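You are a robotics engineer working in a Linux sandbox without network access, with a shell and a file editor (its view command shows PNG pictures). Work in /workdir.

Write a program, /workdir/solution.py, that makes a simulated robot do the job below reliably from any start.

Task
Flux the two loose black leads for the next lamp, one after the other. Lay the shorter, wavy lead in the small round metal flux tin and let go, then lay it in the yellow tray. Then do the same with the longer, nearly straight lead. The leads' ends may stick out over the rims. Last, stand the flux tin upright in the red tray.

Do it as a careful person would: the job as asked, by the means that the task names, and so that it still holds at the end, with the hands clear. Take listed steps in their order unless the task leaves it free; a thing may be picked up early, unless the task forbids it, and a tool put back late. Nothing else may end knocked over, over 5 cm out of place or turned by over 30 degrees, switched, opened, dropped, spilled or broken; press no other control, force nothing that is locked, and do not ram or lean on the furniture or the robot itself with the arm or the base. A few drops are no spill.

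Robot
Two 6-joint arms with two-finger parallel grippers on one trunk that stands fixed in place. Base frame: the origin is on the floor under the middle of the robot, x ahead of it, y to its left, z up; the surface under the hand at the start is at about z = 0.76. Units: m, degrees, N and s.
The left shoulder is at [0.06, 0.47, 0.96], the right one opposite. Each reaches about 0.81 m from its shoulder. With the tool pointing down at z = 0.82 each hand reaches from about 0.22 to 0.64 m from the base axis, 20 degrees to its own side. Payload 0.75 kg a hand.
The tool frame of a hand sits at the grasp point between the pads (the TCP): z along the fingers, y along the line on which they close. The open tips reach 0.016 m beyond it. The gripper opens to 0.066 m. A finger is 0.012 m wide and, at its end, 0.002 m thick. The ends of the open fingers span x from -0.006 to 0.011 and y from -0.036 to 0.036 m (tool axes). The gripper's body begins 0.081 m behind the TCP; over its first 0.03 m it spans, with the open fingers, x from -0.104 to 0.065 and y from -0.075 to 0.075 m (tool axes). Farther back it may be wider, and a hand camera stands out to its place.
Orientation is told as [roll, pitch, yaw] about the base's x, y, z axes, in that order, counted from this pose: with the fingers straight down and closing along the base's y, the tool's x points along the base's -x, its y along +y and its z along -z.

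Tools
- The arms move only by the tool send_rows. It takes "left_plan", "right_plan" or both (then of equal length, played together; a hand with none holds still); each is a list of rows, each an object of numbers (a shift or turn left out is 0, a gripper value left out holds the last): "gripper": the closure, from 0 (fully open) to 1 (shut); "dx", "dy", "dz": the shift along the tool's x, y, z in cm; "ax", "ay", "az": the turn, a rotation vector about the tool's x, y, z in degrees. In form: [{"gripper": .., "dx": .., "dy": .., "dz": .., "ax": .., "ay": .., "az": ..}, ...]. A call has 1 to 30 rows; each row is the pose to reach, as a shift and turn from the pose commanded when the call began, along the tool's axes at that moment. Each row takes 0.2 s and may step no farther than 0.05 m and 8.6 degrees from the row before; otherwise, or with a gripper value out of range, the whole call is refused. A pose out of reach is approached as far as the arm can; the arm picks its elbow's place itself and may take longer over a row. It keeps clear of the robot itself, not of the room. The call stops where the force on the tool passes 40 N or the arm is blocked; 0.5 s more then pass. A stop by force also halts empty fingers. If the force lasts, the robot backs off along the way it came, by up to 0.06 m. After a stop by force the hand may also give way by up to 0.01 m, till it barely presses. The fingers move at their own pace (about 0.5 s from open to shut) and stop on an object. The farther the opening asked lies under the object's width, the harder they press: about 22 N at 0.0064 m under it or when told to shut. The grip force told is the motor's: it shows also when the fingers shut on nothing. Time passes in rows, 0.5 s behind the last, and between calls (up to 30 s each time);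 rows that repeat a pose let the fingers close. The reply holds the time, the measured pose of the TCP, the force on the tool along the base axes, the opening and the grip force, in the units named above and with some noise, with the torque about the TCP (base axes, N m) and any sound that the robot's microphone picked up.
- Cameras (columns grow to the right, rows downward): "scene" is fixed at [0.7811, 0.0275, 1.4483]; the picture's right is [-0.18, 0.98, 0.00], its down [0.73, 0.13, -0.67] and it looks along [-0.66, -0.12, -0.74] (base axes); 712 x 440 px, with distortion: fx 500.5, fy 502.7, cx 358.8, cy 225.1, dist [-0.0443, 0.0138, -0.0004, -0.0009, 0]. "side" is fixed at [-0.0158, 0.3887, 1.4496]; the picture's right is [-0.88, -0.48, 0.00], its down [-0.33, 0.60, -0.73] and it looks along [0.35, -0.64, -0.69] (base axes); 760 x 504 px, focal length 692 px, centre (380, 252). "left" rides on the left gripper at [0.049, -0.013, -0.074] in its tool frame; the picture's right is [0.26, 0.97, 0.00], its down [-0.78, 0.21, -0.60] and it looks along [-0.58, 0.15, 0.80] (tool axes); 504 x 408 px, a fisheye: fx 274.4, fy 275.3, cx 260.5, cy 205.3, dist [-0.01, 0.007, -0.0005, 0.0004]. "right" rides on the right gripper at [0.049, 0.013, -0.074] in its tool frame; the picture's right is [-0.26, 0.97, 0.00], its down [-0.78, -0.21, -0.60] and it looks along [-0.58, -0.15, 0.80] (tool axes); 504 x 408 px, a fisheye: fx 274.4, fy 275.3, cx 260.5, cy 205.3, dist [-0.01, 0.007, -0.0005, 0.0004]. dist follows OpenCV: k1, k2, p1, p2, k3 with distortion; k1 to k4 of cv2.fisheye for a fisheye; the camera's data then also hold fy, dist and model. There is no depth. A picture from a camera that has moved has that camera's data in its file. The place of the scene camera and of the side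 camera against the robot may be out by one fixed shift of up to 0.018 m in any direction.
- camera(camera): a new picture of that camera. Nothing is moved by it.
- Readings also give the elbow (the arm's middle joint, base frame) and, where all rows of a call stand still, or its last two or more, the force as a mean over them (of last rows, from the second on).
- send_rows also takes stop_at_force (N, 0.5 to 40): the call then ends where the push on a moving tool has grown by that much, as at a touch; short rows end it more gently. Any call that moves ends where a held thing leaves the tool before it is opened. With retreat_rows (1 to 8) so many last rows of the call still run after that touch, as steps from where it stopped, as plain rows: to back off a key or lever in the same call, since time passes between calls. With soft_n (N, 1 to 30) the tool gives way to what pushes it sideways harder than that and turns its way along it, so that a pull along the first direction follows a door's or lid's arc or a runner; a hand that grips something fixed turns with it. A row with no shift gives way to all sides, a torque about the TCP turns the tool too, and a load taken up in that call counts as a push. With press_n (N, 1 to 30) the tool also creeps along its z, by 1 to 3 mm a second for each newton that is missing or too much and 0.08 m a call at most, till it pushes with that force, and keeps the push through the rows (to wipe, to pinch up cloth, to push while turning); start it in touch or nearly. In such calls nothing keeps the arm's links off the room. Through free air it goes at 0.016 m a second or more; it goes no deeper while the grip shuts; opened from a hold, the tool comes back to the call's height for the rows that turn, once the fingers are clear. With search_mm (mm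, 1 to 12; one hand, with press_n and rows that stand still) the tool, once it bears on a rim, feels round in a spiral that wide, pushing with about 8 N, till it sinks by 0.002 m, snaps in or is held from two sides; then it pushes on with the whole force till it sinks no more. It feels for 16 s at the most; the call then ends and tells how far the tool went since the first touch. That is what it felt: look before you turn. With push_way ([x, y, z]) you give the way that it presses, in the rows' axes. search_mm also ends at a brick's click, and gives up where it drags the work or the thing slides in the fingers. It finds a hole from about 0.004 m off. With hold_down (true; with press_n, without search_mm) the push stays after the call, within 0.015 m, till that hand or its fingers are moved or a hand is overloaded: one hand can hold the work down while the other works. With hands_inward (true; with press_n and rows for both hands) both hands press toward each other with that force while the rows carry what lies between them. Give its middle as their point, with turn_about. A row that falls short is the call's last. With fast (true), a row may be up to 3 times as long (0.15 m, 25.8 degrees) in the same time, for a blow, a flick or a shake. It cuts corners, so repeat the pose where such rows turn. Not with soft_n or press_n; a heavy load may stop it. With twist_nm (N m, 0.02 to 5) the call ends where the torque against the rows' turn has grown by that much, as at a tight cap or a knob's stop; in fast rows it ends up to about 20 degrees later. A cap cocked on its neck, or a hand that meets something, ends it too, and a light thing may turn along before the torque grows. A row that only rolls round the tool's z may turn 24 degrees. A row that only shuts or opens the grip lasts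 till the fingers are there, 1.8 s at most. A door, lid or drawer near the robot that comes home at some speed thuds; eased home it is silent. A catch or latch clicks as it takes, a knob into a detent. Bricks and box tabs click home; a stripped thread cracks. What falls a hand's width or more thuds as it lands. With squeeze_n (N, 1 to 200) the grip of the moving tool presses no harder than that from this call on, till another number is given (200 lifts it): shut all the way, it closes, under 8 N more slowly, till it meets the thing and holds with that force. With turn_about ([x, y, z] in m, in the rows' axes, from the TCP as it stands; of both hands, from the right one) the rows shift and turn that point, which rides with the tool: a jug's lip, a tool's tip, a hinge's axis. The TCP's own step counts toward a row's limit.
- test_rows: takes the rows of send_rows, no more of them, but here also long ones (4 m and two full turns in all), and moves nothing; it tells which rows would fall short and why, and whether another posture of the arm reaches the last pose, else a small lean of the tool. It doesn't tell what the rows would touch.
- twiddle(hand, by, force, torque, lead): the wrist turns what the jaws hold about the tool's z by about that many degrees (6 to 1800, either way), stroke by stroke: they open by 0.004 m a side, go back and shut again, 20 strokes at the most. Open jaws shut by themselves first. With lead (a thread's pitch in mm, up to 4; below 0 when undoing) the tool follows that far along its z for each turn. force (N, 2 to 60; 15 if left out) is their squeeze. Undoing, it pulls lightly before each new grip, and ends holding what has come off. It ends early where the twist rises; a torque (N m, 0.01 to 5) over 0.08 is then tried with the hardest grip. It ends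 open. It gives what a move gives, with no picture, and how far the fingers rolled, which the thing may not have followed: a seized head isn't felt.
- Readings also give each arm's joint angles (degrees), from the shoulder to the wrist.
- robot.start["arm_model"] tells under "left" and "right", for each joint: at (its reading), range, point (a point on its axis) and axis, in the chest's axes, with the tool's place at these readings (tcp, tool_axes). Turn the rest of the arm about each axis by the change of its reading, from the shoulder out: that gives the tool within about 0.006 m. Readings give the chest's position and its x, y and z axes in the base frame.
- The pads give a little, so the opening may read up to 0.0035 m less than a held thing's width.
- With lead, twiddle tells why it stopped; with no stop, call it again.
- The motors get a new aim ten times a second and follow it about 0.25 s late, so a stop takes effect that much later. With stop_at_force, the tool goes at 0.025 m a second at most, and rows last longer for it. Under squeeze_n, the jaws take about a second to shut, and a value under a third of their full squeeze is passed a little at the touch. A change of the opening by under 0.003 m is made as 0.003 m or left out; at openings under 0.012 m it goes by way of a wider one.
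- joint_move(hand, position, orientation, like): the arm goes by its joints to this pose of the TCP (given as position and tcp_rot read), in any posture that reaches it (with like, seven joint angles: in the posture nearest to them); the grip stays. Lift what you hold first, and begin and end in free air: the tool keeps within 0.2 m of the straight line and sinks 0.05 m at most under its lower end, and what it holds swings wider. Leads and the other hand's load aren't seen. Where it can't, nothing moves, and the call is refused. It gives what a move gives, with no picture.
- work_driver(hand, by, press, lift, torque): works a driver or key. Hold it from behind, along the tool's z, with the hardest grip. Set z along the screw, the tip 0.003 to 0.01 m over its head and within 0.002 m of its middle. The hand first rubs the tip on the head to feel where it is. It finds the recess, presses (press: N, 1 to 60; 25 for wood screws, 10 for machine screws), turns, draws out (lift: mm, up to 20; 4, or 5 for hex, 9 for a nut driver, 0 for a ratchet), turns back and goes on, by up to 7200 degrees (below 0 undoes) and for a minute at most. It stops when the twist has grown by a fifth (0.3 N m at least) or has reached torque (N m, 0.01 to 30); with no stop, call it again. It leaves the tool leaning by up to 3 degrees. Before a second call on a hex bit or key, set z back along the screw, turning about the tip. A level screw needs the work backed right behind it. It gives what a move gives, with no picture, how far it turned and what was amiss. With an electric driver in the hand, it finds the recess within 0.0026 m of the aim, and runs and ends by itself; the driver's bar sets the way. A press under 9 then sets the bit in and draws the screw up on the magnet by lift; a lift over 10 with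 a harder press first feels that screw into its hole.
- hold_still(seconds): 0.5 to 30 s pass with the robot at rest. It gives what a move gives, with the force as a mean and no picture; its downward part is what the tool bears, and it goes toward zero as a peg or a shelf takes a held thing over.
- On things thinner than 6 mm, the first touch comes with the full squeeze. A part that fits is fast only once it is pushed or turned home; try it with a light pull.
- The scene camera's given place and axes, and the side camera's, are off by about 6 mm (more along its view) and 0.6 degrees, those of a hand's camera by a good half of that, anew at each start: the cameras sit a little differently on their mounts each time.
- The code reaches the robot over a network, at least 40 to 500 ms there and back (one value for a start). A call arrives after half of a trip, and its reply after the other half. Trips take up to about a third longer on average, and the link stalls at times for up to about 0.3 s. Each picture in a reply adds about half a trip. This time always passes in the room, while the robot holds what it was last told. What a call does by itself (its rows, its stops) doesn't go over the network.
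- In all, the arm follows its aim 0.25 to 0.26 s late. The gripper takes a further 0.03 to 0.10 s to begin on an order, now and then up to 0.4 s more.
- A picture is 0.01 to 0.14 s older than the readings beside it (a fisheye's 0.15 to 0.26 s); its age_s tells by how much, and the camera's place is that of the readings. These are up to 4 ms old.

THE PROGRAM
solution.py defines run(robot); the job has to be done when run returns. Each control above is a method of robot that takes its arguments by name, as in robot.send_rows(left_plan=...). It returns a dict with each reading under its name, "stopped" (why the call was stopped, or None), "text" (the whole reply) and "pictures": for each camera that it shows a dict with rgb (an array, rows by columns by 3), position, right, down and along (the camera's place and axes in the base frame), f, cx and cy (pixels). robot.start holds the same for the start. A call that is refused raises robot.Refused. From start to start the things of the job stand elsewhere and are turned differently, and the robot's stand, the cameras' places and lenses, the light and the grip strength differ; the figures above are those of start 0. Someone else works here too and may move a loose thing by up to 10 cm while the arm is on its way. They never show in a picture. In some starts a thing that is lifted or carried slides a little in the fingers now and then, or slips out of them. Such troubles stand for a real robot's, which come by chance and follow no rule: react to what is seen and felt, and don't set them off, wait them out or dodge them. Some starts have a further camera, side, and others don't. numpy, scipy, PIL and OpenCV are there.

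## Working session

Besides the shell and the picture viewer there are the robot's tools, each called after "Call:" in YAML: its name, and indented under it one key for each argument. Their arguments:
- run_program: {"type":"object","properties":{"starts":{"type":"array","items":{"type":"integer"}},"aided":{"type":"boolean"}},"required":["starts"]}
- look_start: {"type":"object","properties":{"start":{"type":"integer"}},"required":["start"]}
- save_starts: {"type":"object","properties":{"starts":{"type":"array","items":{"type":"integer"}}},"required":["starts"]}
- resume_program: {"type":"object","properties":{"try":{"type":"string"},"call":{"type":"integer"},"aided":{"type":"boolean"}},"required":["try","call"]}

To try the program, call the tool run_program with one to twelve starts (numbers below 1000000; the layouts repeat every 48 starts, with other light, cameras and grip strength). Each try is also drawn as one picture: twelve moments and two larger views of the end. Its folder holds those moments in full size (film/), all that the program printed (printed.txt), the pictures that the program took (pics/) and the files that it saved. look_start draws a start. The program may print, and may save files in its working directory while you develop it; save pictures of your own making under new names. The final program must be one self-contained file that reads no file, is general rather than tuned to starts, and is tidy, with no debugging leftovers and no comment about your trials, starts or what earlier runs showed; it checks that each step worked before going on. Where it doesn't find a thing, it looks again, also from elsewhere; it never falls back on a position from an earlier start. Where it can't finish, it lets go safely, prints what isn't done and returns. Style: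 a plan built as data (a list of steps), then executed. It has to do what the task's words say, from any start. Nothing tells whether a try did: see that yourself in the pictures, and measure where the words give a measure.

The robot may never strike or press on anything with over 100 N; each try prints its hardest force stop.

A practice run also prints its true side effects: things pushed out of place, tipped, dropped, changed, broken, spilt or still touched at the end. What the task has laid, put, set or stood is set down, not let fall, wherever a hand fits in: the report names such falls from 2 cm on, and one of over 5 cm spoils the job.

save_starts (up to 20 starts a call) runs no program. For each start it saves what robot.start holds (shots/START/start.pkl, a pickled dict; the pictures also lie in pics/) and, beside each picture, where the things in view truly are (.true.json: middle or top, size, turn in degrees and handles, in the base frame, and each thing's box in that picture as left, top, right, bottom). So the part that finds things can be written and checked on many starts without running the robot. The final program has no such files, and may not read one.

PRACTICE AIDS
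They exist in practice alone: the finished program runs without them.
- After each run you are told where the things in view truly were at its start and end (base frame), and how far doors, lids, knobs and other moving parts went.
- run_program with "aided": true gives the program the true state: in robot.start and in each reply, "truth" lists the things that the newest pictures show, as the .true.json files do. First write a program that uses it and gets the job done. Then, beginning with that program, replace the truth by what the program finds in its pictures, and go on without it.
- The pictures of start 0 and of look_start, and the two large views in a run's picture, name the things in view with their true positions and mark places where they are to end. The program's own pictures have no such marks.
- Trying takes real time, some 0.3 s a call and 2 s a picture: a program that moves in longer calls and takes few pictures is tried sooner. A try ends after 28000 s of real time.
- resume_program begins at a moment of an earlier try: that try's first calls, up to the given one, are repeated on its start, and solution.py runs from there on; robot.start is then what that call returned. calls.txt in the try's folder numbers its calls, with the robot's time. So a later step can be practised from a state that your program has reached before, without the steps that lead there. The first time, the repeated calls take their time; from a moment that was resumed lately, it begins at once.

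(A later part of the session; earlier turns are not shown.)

```bash
cd /workdir; cat src/f_job.py
```

```text
# ---------------------------------------------------------------- doing the job

@dataclass
class Step:
    thing: object
    target: object

    def __str__(self):
        return f"the {self.thing.name} into the {self.target.name}"


class Job:
    ATTEMPTS = 8
    EMPTY, FIRM, THICKEST = 0.0002, 0.0012, 0.009
    LEEWAY, WIDE_LEEWAY = 0.12, 0.3
    CARRY_HEIGHT, FREE_HEIGHT = BENCH + 0.036, BENCH + 0.065
    SEARCH_POINTS = [(0.3, -0.02), (0.3, -0.18), (0.3, -0.32), (0.45, -0.28), (0.46, -0.12), (0.46, 0.05), (0.44, 0.2),
                     (0.3, 0.16)]

    def __init__(self, robot, leads, containers):
        self.robot, self.leads, self.containers = robot, leads, containers
        self.troubles = (Failed, robot.Refused)
        self.arms = [Arm(robot, side) for side in ("left", "right")]
        self.arm, self.load, self.hold = None, None, None
        self.in_doubt = list(containers)
        pictures = robot.start["pictures"]
        self.fixed_cameras = [name for name in ("scene", "side") if name in pictures]
        views = [View(pictures[name]) for name in self.fixed_cameras]
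        views += [arm.view_of(pictures[arm.side]) for arm in self.arms]
        for thing in containers + leads:
            thing.pose = next(iter(self.sight(thing, views)), None)

    def obstacles(self, thing=None):
        return [container for container in self.containers if container is not thing and container.pose is not None]

    def other_leads(self, thing):
        return [lead for lead in self.leads if lead is not thing and lead.pose is not None]

    def engage(self, arm):
        if arm is not self.arm:
            for other in self.arms:
                if other is not arm:
                    other.park()
            self.arm = arm

    def clear_hands(self):
        for arm in self.arms:
            arm.park()
        self.arm = None

    def cleared(self, way):
        """Poses shifted off the base plate and raised, till the hand and its load pass over everything."""
        outline, height = fingers(Arm.OPEN), self.FREE_HEIGHT
        if self.load is not None:
            body = self.hold.apply(self.load.body)
            drooping = body + np.outer(length(body - FINGERTIP), [0, 0, self.load.DROOP])
            outline, height = np.vstack([fingers(0.0), drooping]), self.CARRY_HEIGHT
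        leads, shifts = self.other_leads(self.load), []
        for pose in way:
            x, _, z = pose.apply(outline).min(0)
            shift = np.array([max(PLATE_EDGE + 0.016 - x, 0), 0, 0])
            over = rise_needed(pose.apply(np.vstack([outline, HAND_BODY])) + shift, leads, 0.015) + 0.01
            shifts.append(shift + max(height - z, over, 0) * UP)
        return [pose.shifted(np.max(shifts[max(i - 1, 0):i + 2], 0)) for i, pose in enumerate(way)]

    def across(self, goal):
        return self.cleared([self.arm.pose] + self.arm.way(self.arm.pose, goal, stride=0.9))

    def travel(self, goal, opening=Arm.OPEN):
        """Takes the empty hand up, across and down."""
        self.arm.move(*self.across(goal), goal, opening=opening)

    # ---- finding

    def overview(self):
        return [View(self.robot.camera(camera=name)["pictures"][name]) for name in self.fixed_cameras]

    @staticmethod
    def sight(thing, views, leeway=0.17):
        """Rough poses of a thing, the likeliest first. Places on which cameras agree count most."""
        sightings = [thing.find(view, WORK_AREA) for view in views]
        sightings = sorted((s for s in sightings if s.quality > thing.GOOD - leeway and s.seen > 0.25
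                            and FarCorners.walls(s.pose.p)[0] > 0), key=Sighting.worth, reverse=True)
        places = []
        while sightings:
            same = [s for s in sightings if length(s.pose.p - sightings[0].pose.p) < 0.06]
            sightings = [s for s in sightings if length(s.pose.p - same[0].pose.p) >= 0.06]
            weights = [s.worth() ** 4 for s in same]
            places.append((sum(weights), Pose(np.average([s.pose.p for s in same], 0, weights), same[0].pose.R)))
        return [pose for _, pose in sorted(places, key=lambda place: -place[0])]

    def likely_places(self, thing):
        """Where the fixed cameras see a thing, then where a search with the hands does."""
        self.clear_hands()
        yield from self.sight(thing, self.overview())
        for x, y in self.SEARCH_POINTS:
            self.travel(self.viewpoint(self.arms, np.array([x, y, BENCH]), np.arange(0, 360, 15), 0.14))
            yield from self.sight(thing, [self.arm.look()])

    def viewpoint(self, arms, point, yaws, height):
        """Engages the arm that sees a point best, and gives the pose from which it does."""
        choice = min((best_viewpoint(arm, point, yaws, height) for arm in arms),
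                     key=lambda choice: choice.cost + 5 * (choice.arm is not self.arm))
        self.engage(choice.arm)
        return choice.tool

    def close_look(self, thing):
        """The hand's view of a thing, put right in height where the tin's size tells, and the error in that height."""
        view = self.arm.look()
        rise = sum(container.seeming_rise(view, thing.pose.p) for container in self.obstacles())
        view.eye -= rise * UP
        return view, rise

    def glance(self, view):
        """Takes the poses of the containers that a hand's view shows well, and from close by."""
        for container in self.obstacles(self.load):
            sighting = container.find(view, box_around(container.pose.p, 0.12))
            stayed = length(sighting.pose.p - container.pose.p) < 0.03
            close = length((sighting.pose.p - view.eye)[:2]) < 0.2
            if close and sighting.quality > container.GOOD + (0 if stayed else 0.15) and sighting.seen > 0.45:
                container.pose = sighting.pose

    def look_past_load(self):
        view = self.arm.look()
        if self.load.STANDS:
            view.hide(self.load.pose.apply(self.load.body))
        self.glance(view)
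        return view

    def inspect(self, thing, arms, leeway):
        """Measures a thing from close by, if need be from two sides; tells whether it was near its supposed place."""
        other_side = None
        for _ in range(4):
            supposed = thing.pose
            tool = self.viewpoint(arms, supposed.p, thing.view_yaws() if other_side is None else other_side, 0.07)
            views = []
            for sidestep in (SIDESTEP, -SIDESTEP) if thing.STEREO else (0,):
                self.travel(tool.shifted(sidestep * tool.R[:, 1]))
                views.insert(0, self.close_look(thing)[0])
            self.glance(views[0])
            sighting = thing.examine(views, self.obstacles(thing))
            if sighting.quality > thing.GOOD - leeway and sighting.seen > 0.3:
                thing.pose = sighting.pose
                if sighting.seen > 0.6 and length(thing.pose.p - supposed.p) < 0.04:
                    return True
            elif sighting.quality > thing.GOOD - self.WIDE_LEEWAY and other_side is None:
                other_side = heading(tool.R[:, 1]) + np.array([70, 90, 110])
            else:
                break
        return False

    def locate(self, thing):
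        """Has a hand measure a thing, wherever it is; a search that finds nothing is made once more."""
        if thing.pose is not None and self.inspect(thing, self.arms, self.LEEWAY):
            return
        for leeway in (0.0, self.LEEWAY):
            for thing.pose in self.likely_places(thing):
                if self.inspect(thing, self.arms, leeway):
                    return
        thing.pose = None
        raise Lost(f"the {thing.name} is nowhere to be seen")

    def free_spot(self, thing, near):
        """The roomiest place in the middle of the bench, close to a point."""
        x, y = combinations(np.arange(0.29, 0.46, 0.01), np.arange(-0.25, 0.16, 0.01))
        points = np.c_[x, y, np.full_like(x, BENCH)]
        room = np.min([np.full_like(x, 0.05)] + [obstacle.walls(points)[0] for obstacle in self.obstacles(thing)], 0)
        return FreeSpot(Pose(points[(room - 0.15 * length(points - near)).argmax()], np.eye(3)))

    # ---- handling

    @staticmethod
    def moved_along(tool, before, after):
        """A pose of the tool, moved on the level as a thing has been."""
        rotation = turn(2, wrap(heading(after.R[:, 0]) - heading(before.R[:, 0]), 180))
        return Pose(before.p + (after.p - before.p) * [1, 1, 0] + rotation @ (tool.p - before.p), rotation @ tool.R)

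    def choose_grip(self, thing, target):
        """A grip, as measured by the hand that is to make it."""
        grip = best_grip(self.arms, thing, target, self.obstacles(thing), self.other_leads(thing))
        if grip.arm not in (None, self.arm):
            if not self.inspect(thing, [grip.arm], self.LEEWAY):
                raise Failed(f"the {thing.name} isn't where it was")
            grip = best_grip([grip.arm], thing, target, self.obstacles(thing), self.other_leads(thing))
        return grip

    def take(self, thing, grip):
        arm, before = self.arm, thing.pose
        above = grip.tool.raised(0.04)
        roomy = rise_needed(above.apply(fingers(Arm.OPEN)), self.obstacles(), 0.015) < -FAR
        self.travel(above, Arm.OPEN if roomy else grip.opening)
        view, rise = self.close_look(thing)
        sighting = thing.follow(view)
        if sighting.quality < thing.GOOD - self.WIDE_LEEWAY or length(sighting.pose.p - before.p) > 0.02:
            raise Failed(f"the {thing.name} isn't where it was")
        thing.pose = sighting.pose
        tool = self.moved_along(grip.tool, before, thing.pose).raised(rise)
        arm.grip(grip.opening)
        arm.move(tool.raised(0.02))
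        arm.move(tool.raised(0.01))
        if arm.sink(arm.pose.p[2] - tool.p[2] + 0.012 * grip.grounded) and grip.grounded:
            arm.grip(AJAR)
            arm.ease()
            arm.sink(0.006)
        arm.grip(0.0)
        self.load, self.hold = thing, grip.tool.inverse() @ before
        if not self.FIRM < arm.width < self.THICKEST:
            thing.note_miss(self.hold.inverse().apply(FINGERTIP), too_shallow=arm.width <= self.EMPTY)
        self.check_load(self.FIRM)
        thing.note_lift()
        self.carry(arm.pose)

    def check_load(self, least_width=EMPTY):
        thing = self.load
        thing.pose = self.arm.pose @ self.hold
        if not least_width < self.arm.width < self.THICKEST:
            self.load = None
            raise Failed(f"the {thing.name} isn't in the fingers")

    def carry(self, goal):
        """Carries the load low over everything, till it hangs over a goal."""
        self.arm.move(*self.across(goal))
        self.check_load()

    def choose_release(self, target):
        release = best_release(self.arm, self.load, self.hold, target, self.obstacles(self.load))
        if release.cost >= IMPOSSIBLE:
            raise Failed(f"the {self.arm.side} hand can't reach where the {self.load.name} has to go")
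        return release

    def deliver(self, target):
        """Takes the load to its target, which is measured once more on arrival, and lays it in."""
        for tolerance in (0.015, 0.02, 0.025, 0.03):
            release, before = self.choose_release(target), target.pose
            self.carry(release.tool.shifted(-0.03 * release.tool.R[:, 0] * [1, 1, 0]))
            sighting = target.follow(self.look_past_load())
            if sighting.quality < target.GOOD or sighting.seen < 0.3:
                target.pose = next(iter(self.sight(target, self.overview(), 0.0)), target.pose)
                continue
            target.pose = sighting.pose
            if length(target.pose.p - before.p) < tolerance:
                release.tool = self.moved_along(release.tool, before, target.pose)
                return self.lay_down(release)
        raise Failed(f"the {target.name} isn't where it was")

    def lay_down(self, release):
        arm = self.arm
        self.carry(release.tool)
        arm.move(release.tool.raised(0.009))
        arm.sink(arm.pose.p[2] - release.tool.p[2] + (0.012 if release.grounded else -0.001))
        self.check_load()
        self.load.lifted = False
        self.load = None
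        self.withdraw(release.opening)

    def withdraw(self, opening):
        self.arm.grip(opening)
        back = self.arm.pose.shifted(-0.02 * self.arm.pose.R[:, 2])
        self.arm.move(back, back.raised(max(0.0, self.FREE_HEIGHT + 0.03 - back.p[2])))

    def transfer(self, thing, target):
        """Takes a thing to its target, or, where no hand reaches both, to a place between them."""
        grip = self.choose_grip(thing, target)
        if grip.arm is not None:
            self.take(thing, grip)
            return self.deliver(target)
        spot = self.free_spot(thing, (thing.pose.p + target.pose.p) / 2)
        grip = self.choose_grip(thing, spot)
        if grip.arm is None:
            raise Failed(f"no hand reaches the {thing.name}")
        self.take(thing, grip)
        self.lay_down(self.choose_release(spot))

    def set_down(self):
        if self.load is not None:
            self.check_load()
            self.look_past_load()
            self.lay_down(self.choose_release(self.free_spot(self.load, self.arm.pose.p)))

    def draw_back(self):
        self.load = None
        if self.arm is not None and self.arm.pose.p[2] < self.FREE_HEIGHT + 0.02:
            self.withdraw(max(self.arm.width, NARROW))

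    def attempt(self, *actions):
        """Does each of the actions as far as it goes."""
        for action in actions:
            try:
                action()
            except self.troubles as trouble:
                print(f"While letting go: {trouble}.")

    def perform(self, step):
        """Goes on till the thing is seen to lie in its target, and tells whether that came about.

        What has merely fallen into its target is taken up again and set down.
        """
        thing, target = step.thing, step.target
        for attempt in range(self.ATTEMPTS + 1):
            try:
                while self.in_doubt:
                    self.locate(self.in_doubt.pop(0))
                self.locate(thing)
                if thing.lies_in(target) and (not thing.lifted or attempt > self.ATTEMPTS // 2):
                    return True
                if attempt < self.ATTEMPTS:
                    self.transfer(thing, target)
            except self.troubles as trouble:
                print(f"Taking {step}: {trouble}.")
                self.in_doubt = list(self.containers)
                self.attempt(self.set_down, self.draw_back)
                if isinstance(trouble, Lost):
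                    break
        return False


def run(robot):
    wavy = Lead("wavy lead", [
        [-70.3, 1.0, 2.9], [-59.1, -3.4, 0.8], [-46.6, -8.2, -0.9], [-29.9, -12.7, -1.2], [-15.7, -13.4, -1.0],
        [-1.8, -10.7, 0.2], [11.9, -4.8, 1.4], [19.7, 1.9, 0.8], [22.9, 9.6, -0.8], [28.4, 15.1, -1.4],
        [40.5, 14.5, -1.3], [51.1, 9.9, 1.2], [57.4, 6.8, 3.1], [67.6, 1.0, 5.0]],
        balance_mm=(5, -1, 0), resting_rolls=(0, 180))
    straight = Lead("straight lead", [
        [-89.5, -4.1, -0.6], [-66.9, -1.1, -0.8], [-37.2, 2.3, -1.0], [-11.4, 3.7, -1.1], [14.2, 3.7, -1.2],
        [40.6, 2.1, -1.1], [63.2, -0.6, -0.3], [73.3, -1.9, 0.3], [89.5, -4.1, 1.1]],
        balance_mm=(9, 3, -1), resting_rolls=(0, 55, 90, 125, 180))
    tin, yellow_tray, red_tray = Tin("flux tin"), Tray("yellow tray", hue=48), Tray("red tray", hue=2)
    plan = [
        Step(wavy, tin),
        Step(wavy, yellow_tray),
        Step(straight, tin),
        Step(straight, yellow_tray),
        Step(tin, red_tray),
    ]
    job = Job(robot, [wavy, straight], [tin, yellow_tray, red_tray])
    undone = list(plan)
    while undone and job.perform(undone[0]):
        undone.pop(0)
    if not undone:
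        lasting = list({step.thing: step for step in plan}.values())[:-1]
        undone = [step for step in lasting if not job.perform(step)]
    job.attempt(*(arm.park for arm in job.arms))
    print("Not done: " + "; ".join(map(str, undone)) + "." if undone else "All done.")
```

```bash
cd /workdir; cat src/a_head.py src/d_arm.py src/e_choose.py
```

```text
"""Flux two leads in the tin, lay them in the yellow tray, and stand the tin in the red tray.

The job is a list of steps, each of which takes one thing to another. Things are found roughly in any
picture by their shape and colour, and measured exactly by the working hand's camera, close up, because
only that camera's place against the fingertips can be known well. Lengths are in m, angles in degrees.
"""
from dataclasses import dataclass
from functools import partial
from itertools import product

import cv2
import numpy as np
from scipy.interpolate import CubicSpline
from scipy.spatial.transform import Rotation

BENCH = 0.76
PLATE_EDGE, PLATE_TOP = 0.177, 0.835  # The robot's own base plate.
WORK_AREA = ((0.17, -0.48), (0.64, 0.32))
UP = np.array([0.0, 0.0, 1.0])
TOOL_DOWN = np.diag([-1.0, 1.0, -1.0])
IMPOSSIBLE = 1000.0


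# ---------------------------------------------------------------- geometry

def turn(axis, degrees):
    """Rotation matrices about the coordinate axis 0, 1 or 2."""
    c, s = np.cos(np.radians(degrees)), np.sin(np.radians(degrees))
    i, j = (axis + 1) % 3, (axis + 2) % 3
    matrix = np.zeros(c.shape + (3, 3))
    matrix[..., axis, axis] = 1
    matrix[..., i, i] = matrix[..., j, j] = c
    matrix[..., i, j], matrix[..., j, i] = -s, s
    return matrix


def spin(vector):
    """Rotation matrix of a rotation vector."""
    return Rotation.from_rotvec(vector, degrees=True).as_matrix()


def spin_of(matrix):
    return Rotation.from_matrix(matrix).as_rotvec(degrees=True)


def length(vector):
    return np.linalg.norm(vector, axis=-1)


def unit(vector):
    return vector / (length(vector)[..., None] + 1e-12)


def heading(vector):
    return np.degrees(np.arctan2(vector[..., 1], vector[..., 0]))


def wrap(degrees, period=360.0):
    return (degrees + period / 2) % period - period / 2


def ramp(value, low, high):
    """0 up to low, 1 from high on."""
    return np.clip((value - low) / (high - low), 0.0, 1.0)


def combinations(*choices):
    """Every combination of the choices, as one array for each of them."""
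    return [grid.ravel() for grid in np.meshgrid(*choices, indexing="ij")]


@dataclass
class Pose:
    """A place and a rotation matrix, or a stack of them."""
    p: np.ndarray
    R: np.ndarray

    def __getitem__(self, index):
        return Pose(self.p[index], self.R[index])

    def __matmul__(self, other):
        return Pose(self.p + self.R @ other.p, self.R @ other.R)

    def inverse(self):
        return Pose(-self.R.T @ self.p, self.R.T)

    def apply(self, points):
        return points @ self.R.swapaxes(-1, -2) + (self.p if self.p.ndim == 1 else self.p[:, None])

    def shifted(self, shift):
        return Pose(self.p + shift, self.R)

    def raised(self, height):
        return self.shifted(np.multiply.outer(height, UP))


class Failed(Exception):
    """An attempt went wrong, so that the step has to be tried again."""


class Lost(Failed):
    """A thing can't be found, so that trying again is of no use."""



# ---------------------------------------------------------------- the arms

class Arm:
    """One arm. Its soft joints sag and stop short of their aim, and every move makes up for that."""
    LINKS = (0.3059, 0.3, 0.2)
    LONGEST_REACH, LOWEST_SHOULDER = 0.574, 68.0
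    JOINT_LIMITS = np.array([170.0, 100.0, 170.0, 100.0, 120.0, 170.0])
    PLAY = np.array([0.13, 1.1, 0.42, 0.1, 0.25, 0.22])
    OPEN, STIFFNESS = 0.066, 3000.0
    ROW = ("dx", "dy", "dz", "ax", "ay", "az")

    def __init__(self, robot, side):
        self.robot, self.side = robot, side
        outward = 1 if side == "left" else -1
        self.shoulder = np.array([0.06, 0.47 * outward, 0.96])
        self.parking = Pose(np.array([0.3, 0.35 * outward, 1.0]), TOOL_DOWN)
        self.read(robot.start)
        self.command, self.free_push = self.pose, 0.0
        self.lag = {1: -self.PLAY.copy(), -1: self.PLAY.copy()}
        self.eye_shift, self.clarity = np.zeros(3), 0.0

    def read(self, reply):
        attitude = Rotation.from_euler("xyz", reply[f"{self.side}_tcp_rot"], degrees=True).as_matrix()
        self.pose = Pose(np.array(reply[f"{self.side}_position"]), attitude @ TOOL_DOWN)
        self.push = reply[f"{self.side}_wrist_force"][2]
        self.width = reply[f"{self.side}_width"]

    def view_of(self, picture):
        """A picture of the hand's camera, placed as the clearest sight of the open fingers so far tells."""
        if self.clarity < 0.9 and self.width > self.OPEN - 0.003:
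            shift, clarity = camera_shift(picture, self.pose, self.width)
            if clarity > max(0.5, self.clarity + 0.05):
                self.eye_shift, self.clarity = shift, clarity
        view = View(picture)
        view.eye += self.pose.R @ self.eye_shift
        for side in (-1, 1):
            view.hide(self.pose.apply(on_finger(np.vstack([FINGER_OUTLINE, FINGER_CORNERS]), side, self.width)))
        return view

    def look(self):
        return self.view_of(self.robot.camera(camera=self.side)["pictures"][self.side])

    def wrist(self, pose):
        """The wrist's heading, distance and height from the shoulder."""
        wrist = pose.p - self.LINKS[2] * pose.R[..., 2] - self.shoulder
        return heading(wrist), length(wrist[..., :2]), wrist[..., 2]

    def joints(self, pose):
        upper, fore, _ = self.LINKS
        swing, out, up = self.wrist(pose)
        elbow = np.arccos(np.clip((out ** 2 + up ** 2 - upper ** 2 - fore ** 2) / (2 * upper * fore), -1, 1))
        lift = np.arctan2(out, up) - np.arctan2(fore * np.sin(elbow), upper + fore * np.cos(elbow))
        m = (turn(2, swing) @ turn(1, np.degrees(lift + elbow))).swapaxes(-1, -2) @ pose.R
        return np.stack([swing, *np.degrees([lift, elbow, np.arctan2(m[..., 1, 2], m[..., 0, 2]),
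                                             np.arccos(np.clip(m[..., 2, 2], -1, 1)),
                                             np.arctan2(m[..., 2, 1], -m[..., 2, 0])])], -1)

    def forward(self, q):
        upper = turn(2, q[0]) @ turn(1, q[1])
        fore = upper @ turn(1, q[2])
        hand = fore @ turn(2, q[3]) @ turn(1, q[4]) @ turn(2, q[5])
        return Pose(self.shoulder + np.dot(self.LINKS, [upper[:, 2], fore[:, 2], hand[:, 2]]), hand)

    def spare_reach(self, pose):
        upper, fore, _ = self.LINKS
        _, out, up = self.wrist(pose)
        elbow = upper * turn(1, self.LOWEST_SHOULDER)[:, 2]
        farthest = np.minimum(elbow[0] + np.sqrt(fore ** 2 - np.clip(up - elbow[2], -fore, 0) ** 2),
                              np.sqrt(np.maximum(self.LONGEST_REACH ** 2 - up ** 2, 0)))
        return farthest - out

    def within_reach(self, pose):
        return pose.shifted(min(self.spare_reach(pose), 0) * turn(2, self.wrist(pose)[0])[:, 0])

    def strain(self, poses):
        """The cost of poses: for leaning, for nearing the arm's limits and for turning the hand to get there."""
        q, spare = self.joints(poses), self.spare_reach(poses)
        lean = np.degrees(np.arccos(np.clip(-poses.R[..., 2, 2], -1, 1)))
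        beyond = (spare < 0) | (abs(q) > self.JOINT_LIMITS).any(-1) | (q[..., 4] < 15) | (lean > 46)
        return (IMPOSSIBLE * beyond + (lean / 15) ** 2 + 6 * ramp(-spare, -0.03, 0) ** 2
                + 3 * ramp(abs(q[..., 5]), 145, 170) + abs(q[..., 5] - self.joints(self.pose)[5]) / 120)

    def sag(self, pose):
        return np.array([0, max(0, 4 * (self.wrist(pose)[1] - 0.34)), 0, 0, 0, 0])

    def send(self, aims, opening=None):
        legs = zip((self.command, *aims), aims)
        poses = [pose for start, aim in legs for pose in self.way(start, aim, 1.65) or [aim]]
        for first in range(0, len(poses), 30):
            rows = []
            for pose in poses[first:first + 30]:
                step = self.command.inverse() @ pose
                rows.append(dict(zip(self.ROW, np.r_[100 * step.p, spin_of(step.R)].tolist())))
                if opening is not None:
                    rows[-1]["gripper"] = 1 - opening / self.OPEN
            reply = self.robot.send_rows(**{f"{self.side}_plan": rows})
            self.read(reply)
            self.command = self.pose if reply["stopped"] else pose
            if reply["stopped"]:
                raise Failed(f"the {self.side} arm was stopped: {reply['stopped']}")

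    def way(self, start, goal, stride=1.0):
        """Poses on the straight line to a goal; the hand turns the way round that its wrist allows."""
        change = self.joints(goal) - self.joints(start)
        twist = change[0] - change[5]
        twist += wrap(heading(goal.R[:, 1]) - heading(start.R[:, 1]) - twist)
        tilt = spin_of(turn(2, -twist) @ goal.R @ start.R.T)
        count = int(np.ceil(max(length(goal.p - start.p) / 0.02, np.hypot(twist, length(tilt)) / 5) / stride - 1e-6))
        return [Pose(start.p + part * (goal.p - start.p), turn(2, part * twist) @ spin(part * tilt) @ start.R)
                for part in np.arange(1, count + 1) / max(count, 1)]

    def follow(self, way, opening=None):
        """Goes through the poses, each joint's aim leading it by its lag, and learns these lags."""
        first = q = self.joints(self.pose)
        lead, direction, aims = wrap(self.joints(self.command) - q), np.zeros(6), []
        for pose in map(self.within_reach, way or [self.pose]):
            change = wrap(self.joints(pose) - q)
            q = q + change
            direction = np.where(abs(change) > 0.02, np.sign(change), direction)
            lead = np.where(direction == 0, lead, -self.sag(pose) - np.where(direction > 0, self.lag[1], self.lag[-1]))
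            aims.append(self.forward(q + lead))
        self.send(aims + 2 * aims[-1:], opening)
        error = np.clip(wrap(self.joints(self.pose) - q), -0.6, 0.6) * (direction * (q - first) > 0.1)
        for sign in (1, -1):
            self.lag[sign] += error * np.where(direction == sign, 0.6, 0.3)

    def move(self, *goals, opening=None):
        legs = zip((self.pose, *goals), goals)
        self.follow([pose for start, goal in legs for pose in self.way(start, goal)], opening)

    def grip(self, opening):
        self.send([self.command] * 4, opening)

    def sink(self, depth):
        """Goes on downward in small steps, and tells whether a touch ended that early; it then stops pressing."""
        end, self.free_push, held_back, touched = self.pose.p[2] - depth, abs(self.push), 0.0, False
        while not touched and self.pose.p[2] > end + 0.0007:
            before = self.pose.p[2]
            step = min(0.002, before - end + 0.0003)
            self.send([self.command.raised(-step)] * 2)
            held_back = max(0.0, held_back + step - (before - self.pose.p[2]) - 0.0003)
            touched = self.push > self.free_push + (3.5 if held_back > 0.002 else 5.5) or held_back > 0.007
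            if held_back < 0.001 and not touched:
                self.free_push += 0.5 * (abs(self.push) - self.free_push)
        if touched or held_back > 0.002:
            self.send([self.command.raised(held_back)] * 2)
            self.ease()
        return touched

    def ease(self):
        """Backs off till the push that is read is hardly more than the joints' friction gave in free air."""
        for _ in range(5):
            if self.push > self.free_push + 2:
                self.send([self.command.raised((self.push - self.free_push) / self.STIFFNESS)] * 2)

    def park(self):
        if length(self.pose.p - self.parking.p) > 0.03:
            self.move(self.parking, opening=self.OPEN)


# ---------------------------------------------------------------- choosing where the hand goes

HAND_BODY = np.array([[-0.104, -0.035, -0.081], [-0.104, 0.035, -0.081], [0.065, -0.03, -0.074], [0.065, 0.03, -0.074],
                      [-0.04, -0.075, -0.081], [-0.04, 0.075, -0.081], [0.02, -0.075, -0.081], [0.02, 0.075, -0.081]])
FINGER = np.vstack([FINGERTIP * [1, 0, 1], FINGERTIP + [0, 0.002, 0]] + [
    FINGERTIP + [x, min(0.002 + 0.5 * up, 0.03), -up]
    for up in (0.004, 0.009, 0.015, 0.022, 0.03, 0.04, 0.056, 0.072)
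    for x in np.linspace(-0.005 - 0.38 * up, 0.005 + 0.17 * up, 3)])
AJAR, NARROW, WIDE = 0.01, 0.014, 0.022
NEAR, FAR = 0.003, 0.008
SIDESTEP = 0.022


def fingers(*openings, part=FINGER):
    return np.vstack([on_finger(part, side, opening) for opening in openings for side in (-1, 1)])


def rise_needed(points, obstacles, margin, radii=0.0):
    """How far sets of points have to rise to clear the fixed things and the obstacles."""
    top = np.where(points[..., 0] < PLATE_EDGE + margin, PLATE_TOP, BENCH)
    for obstacle in (FarCorners, *obstacles):
        outside, rim, floor = obstacle.walls(points)
        top = np.maximum(top, np.where(outside > margin, BENCH, np.where(outside > -margin, rim, floor)))
    return (top + radii - points[..., 2]).max(-1)


def wall_distance(points, obstacles):
    """How near sets of points come to the obstacles' walls, from the side or from above."""
    walls = (obstacle.walls(points) for obstacle in (FarCorners, *obstacles))
    return np.min([np.hypot(outside, np.maximum(points[..., 2] - rim, 0)) for outside, rim, _ in walls], (0, -1))


def pose_cost(arm, poses):
    """The arm's strain, and a cost for bringing the hand's body low, above all where tall equipment may stand."""
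    x, y, z = np.moveaxis(poses.apply(HAND_BODY), -1, 0)
    room = (z - np.where(x < PLATE_EDGE + 0.02, PLATE_TOP, BENCH + 0.035)).min(-1)
    astray = np.maximum(ramp(x, 0.55, 0.62) * ramp(-z, -0.88, -0.82), ramp(abs(y), 0.36, 0.43) * ramp(-z, -0.94, -0.9))
    return arm.strain(poses) + IMPOSSIBLE * (room < 0.008) + 5 * ramp(-room, -0.025, -0.008) + 12 * astray.max(-1)


@dataclass
class Choice:
    cost: float
    arm: Arm = None
    tool: Pose = None
    opening: float = 0.0
    grounded: bool = False


def best_viewpoint(arm, point, yaws, height):
    """A pose from which the hand's camera sees all round a point, with the fingers at that height over it."""
    yaw, lean = combinations(yaws, (0, 10, 20, 30, 40))
    outward = turn(2, heading(point - arm.shoulder))
    attitudes = outward @ turn(1, -lean) @ outward.T @ turn(2, yaw) @ TOOL_DOWN
    poses = Pose(point - attitudes @ (FINGERTIP + [-0.025, 0, height]), attitudes)
    outline = np.vstack([fingers(Arm.OPEN + 2 * SIDESTEP), HAND_BODY])
    rise = np.maximum(rise_needed(poses.apply(outline), [], 0.02) + 0.015, 0)
    poses = poses.raised(rise)
    cost = pose_cost(arm, poses) + 50 * rise
    return Choice(cost.min(), arm, poses[cost.argmin()])


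def possible_grips(arm, thing, obstacles, leads):
    """For each way of leaning the hand, the best place to pinch the thing, with the fingertips clear of rims."""
    anchors, tangents, up, anchor_cost = thing.anchors()
    anchor_cost += sum(3 * (length(anchors - thing.pose.apply(miss)) < 0.01) for miss in thing.misses)
    anchor_cost += sum(12 * ramp(-lead.walls(anchors)[0], -0.02, -0.01) for lead in leads)
    bite = thing.BITE + thing.deeper
    sideways = unit(np.cross(up, tangents))
    frames = np.stack([np.cross(sideways, up), sideways, np.broadcast_to(up, sideways.shape)], -1)
    choices = []
    for pitch, roll, flip in product(range(-30, 31, 10), thing.ROLLS, (1, -1)):
        z = -(frames @ turn(0, roll) @ turn(1, pitch))[..., 2]
        y = flip * unit(np.cross(z, tangents))
        attitudes = np.stack([np.cross(y, z), y, z], -1)
        deepest = Pose(anchors + bite * z - attitudes @ FINGERTIP, attitudes)
        options = []
        for opening, opening_cost in ((WIDE, 0), (NARROW, 3)):
            closing = opening, opening / 2, 0.0
            points = deepest.apply(fingers(*closing))
            floor, near, far = (rise_needed(points, obstacles, margin) for margin in (0.0, NEAR, FAR))
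            poses = deepest.raised(np.clip(near, 0, bite))
            to_wall = wall_distance(poses.apply(fingers(*closing, part=FINGER[:5])), obstacles)
            cost = (pose_cost(arm, poses) + anchor_cost + opening_cost + 8 * (z * tangents).sum(-1) ** 2
                    + 12 * ramp(-to_wall, -FAR, -0.002) ** 2
                    + 6 * (ramp(near, 0, bite) - ramp(floor, 0, bite)) + 5 * ramp(far - bite, -0.0012, 0.001)
                    + 30 * ramp(near - bite, -0.0012, 0.001) + 1000 * np.maximum(near - bite, 0))
            best = cost.argmin()
            options.append(Choice(cost[best], arm, poses[best], opening, floor[best] > -0.002))
        choices.append(min(options, key=lambda choice: choice.cost))
    return choices


def best_release(arm, thing, hold, target, obstacles):
    """Where to open the hand, so that the held thing lies as deep and as centrally in the target as it can."""
    attitudes, offsets, cost = thing.layings(hold)
    index, yaw = combinations(range(len(cost)), range(0, 360, 10))
    attitudes, offsets = turn(2, yaw) @ attitudes[index], offsets[index]
    lying = Pose(target.pose.p + offsets[:, None] * turn(2, yaw)[..., 0] - attitudes @ thing.centre, attitudes)
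    cost = cost[index] + (offsets / target.ROOM) ** 2
    keep = arm.strain((lying @ hold.inverse()).raised(0.02)) + cost < IMPOSSIBLE
    if not keep.any():
        return Choice(IMPOSSIBLE)
    lying, cost = lying[keep], cost[keep]
    tools = lying @ hold.inverse()
    body, tips = lying.apply(thing.body[::2]), tools.apply(fingers(NARROW))
    near, far = (np.maximum(rise_needed(body, obstacles, margin, thing.radii[::2]),
                            rise_needed(tips, obstacles, margin, NEAR)) for margin in (NEAR, FAR))
    others = [obstacle for obstacle in obstacles if obstacle is not target]
    crowded = rise_needed(body * [1, 1, 0], others, 0.015) > BENCH
    tools, (nearest, _, lowest) = tools.raised(near), body.min(1).T
    perched = 5 * ramp(near, -0.008, -0.002) + 2.5 * ramp(lowest + near - BENCH, 0.011, 0.017)
    cost += pose_cost(arm, tools) + 150 * (near + far + 0.1) + perched + 2 * crowded + 6 * ramp(-nearest, -0.25, -0.2)
    best = cost.argmin()
    tool = tools[best]
    roomy = rise_needed(tool.apply(fingers(WIDE)), obstacles, FAR) < 0
    return Choice(cost[best], arm, tool, WIDE if roomy else NARROW, thing.STANDS)


def best_grip(arms, thing, target, obstacles, leads):
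    """The grip that is best for both taking the thing, clear of other leads, and laying it in the target."""
    best = Choice(IMPOSSIBLE)
    grips = [grip for arm in arms for grip in possible_grips(arm, thing, obstacles, leads)]
    for grip in sorted(grips, key=lambda choice: choice.cost):
        if grip.cost + 8 > best.cost:
            break
        grip.cost += best_release(grip.arm, thing, grip.tool.inverse() @ thing.pose, target, obstacles).cost
        best = min(best, grip, key=lambda choice: choice.cost)
    return best
```

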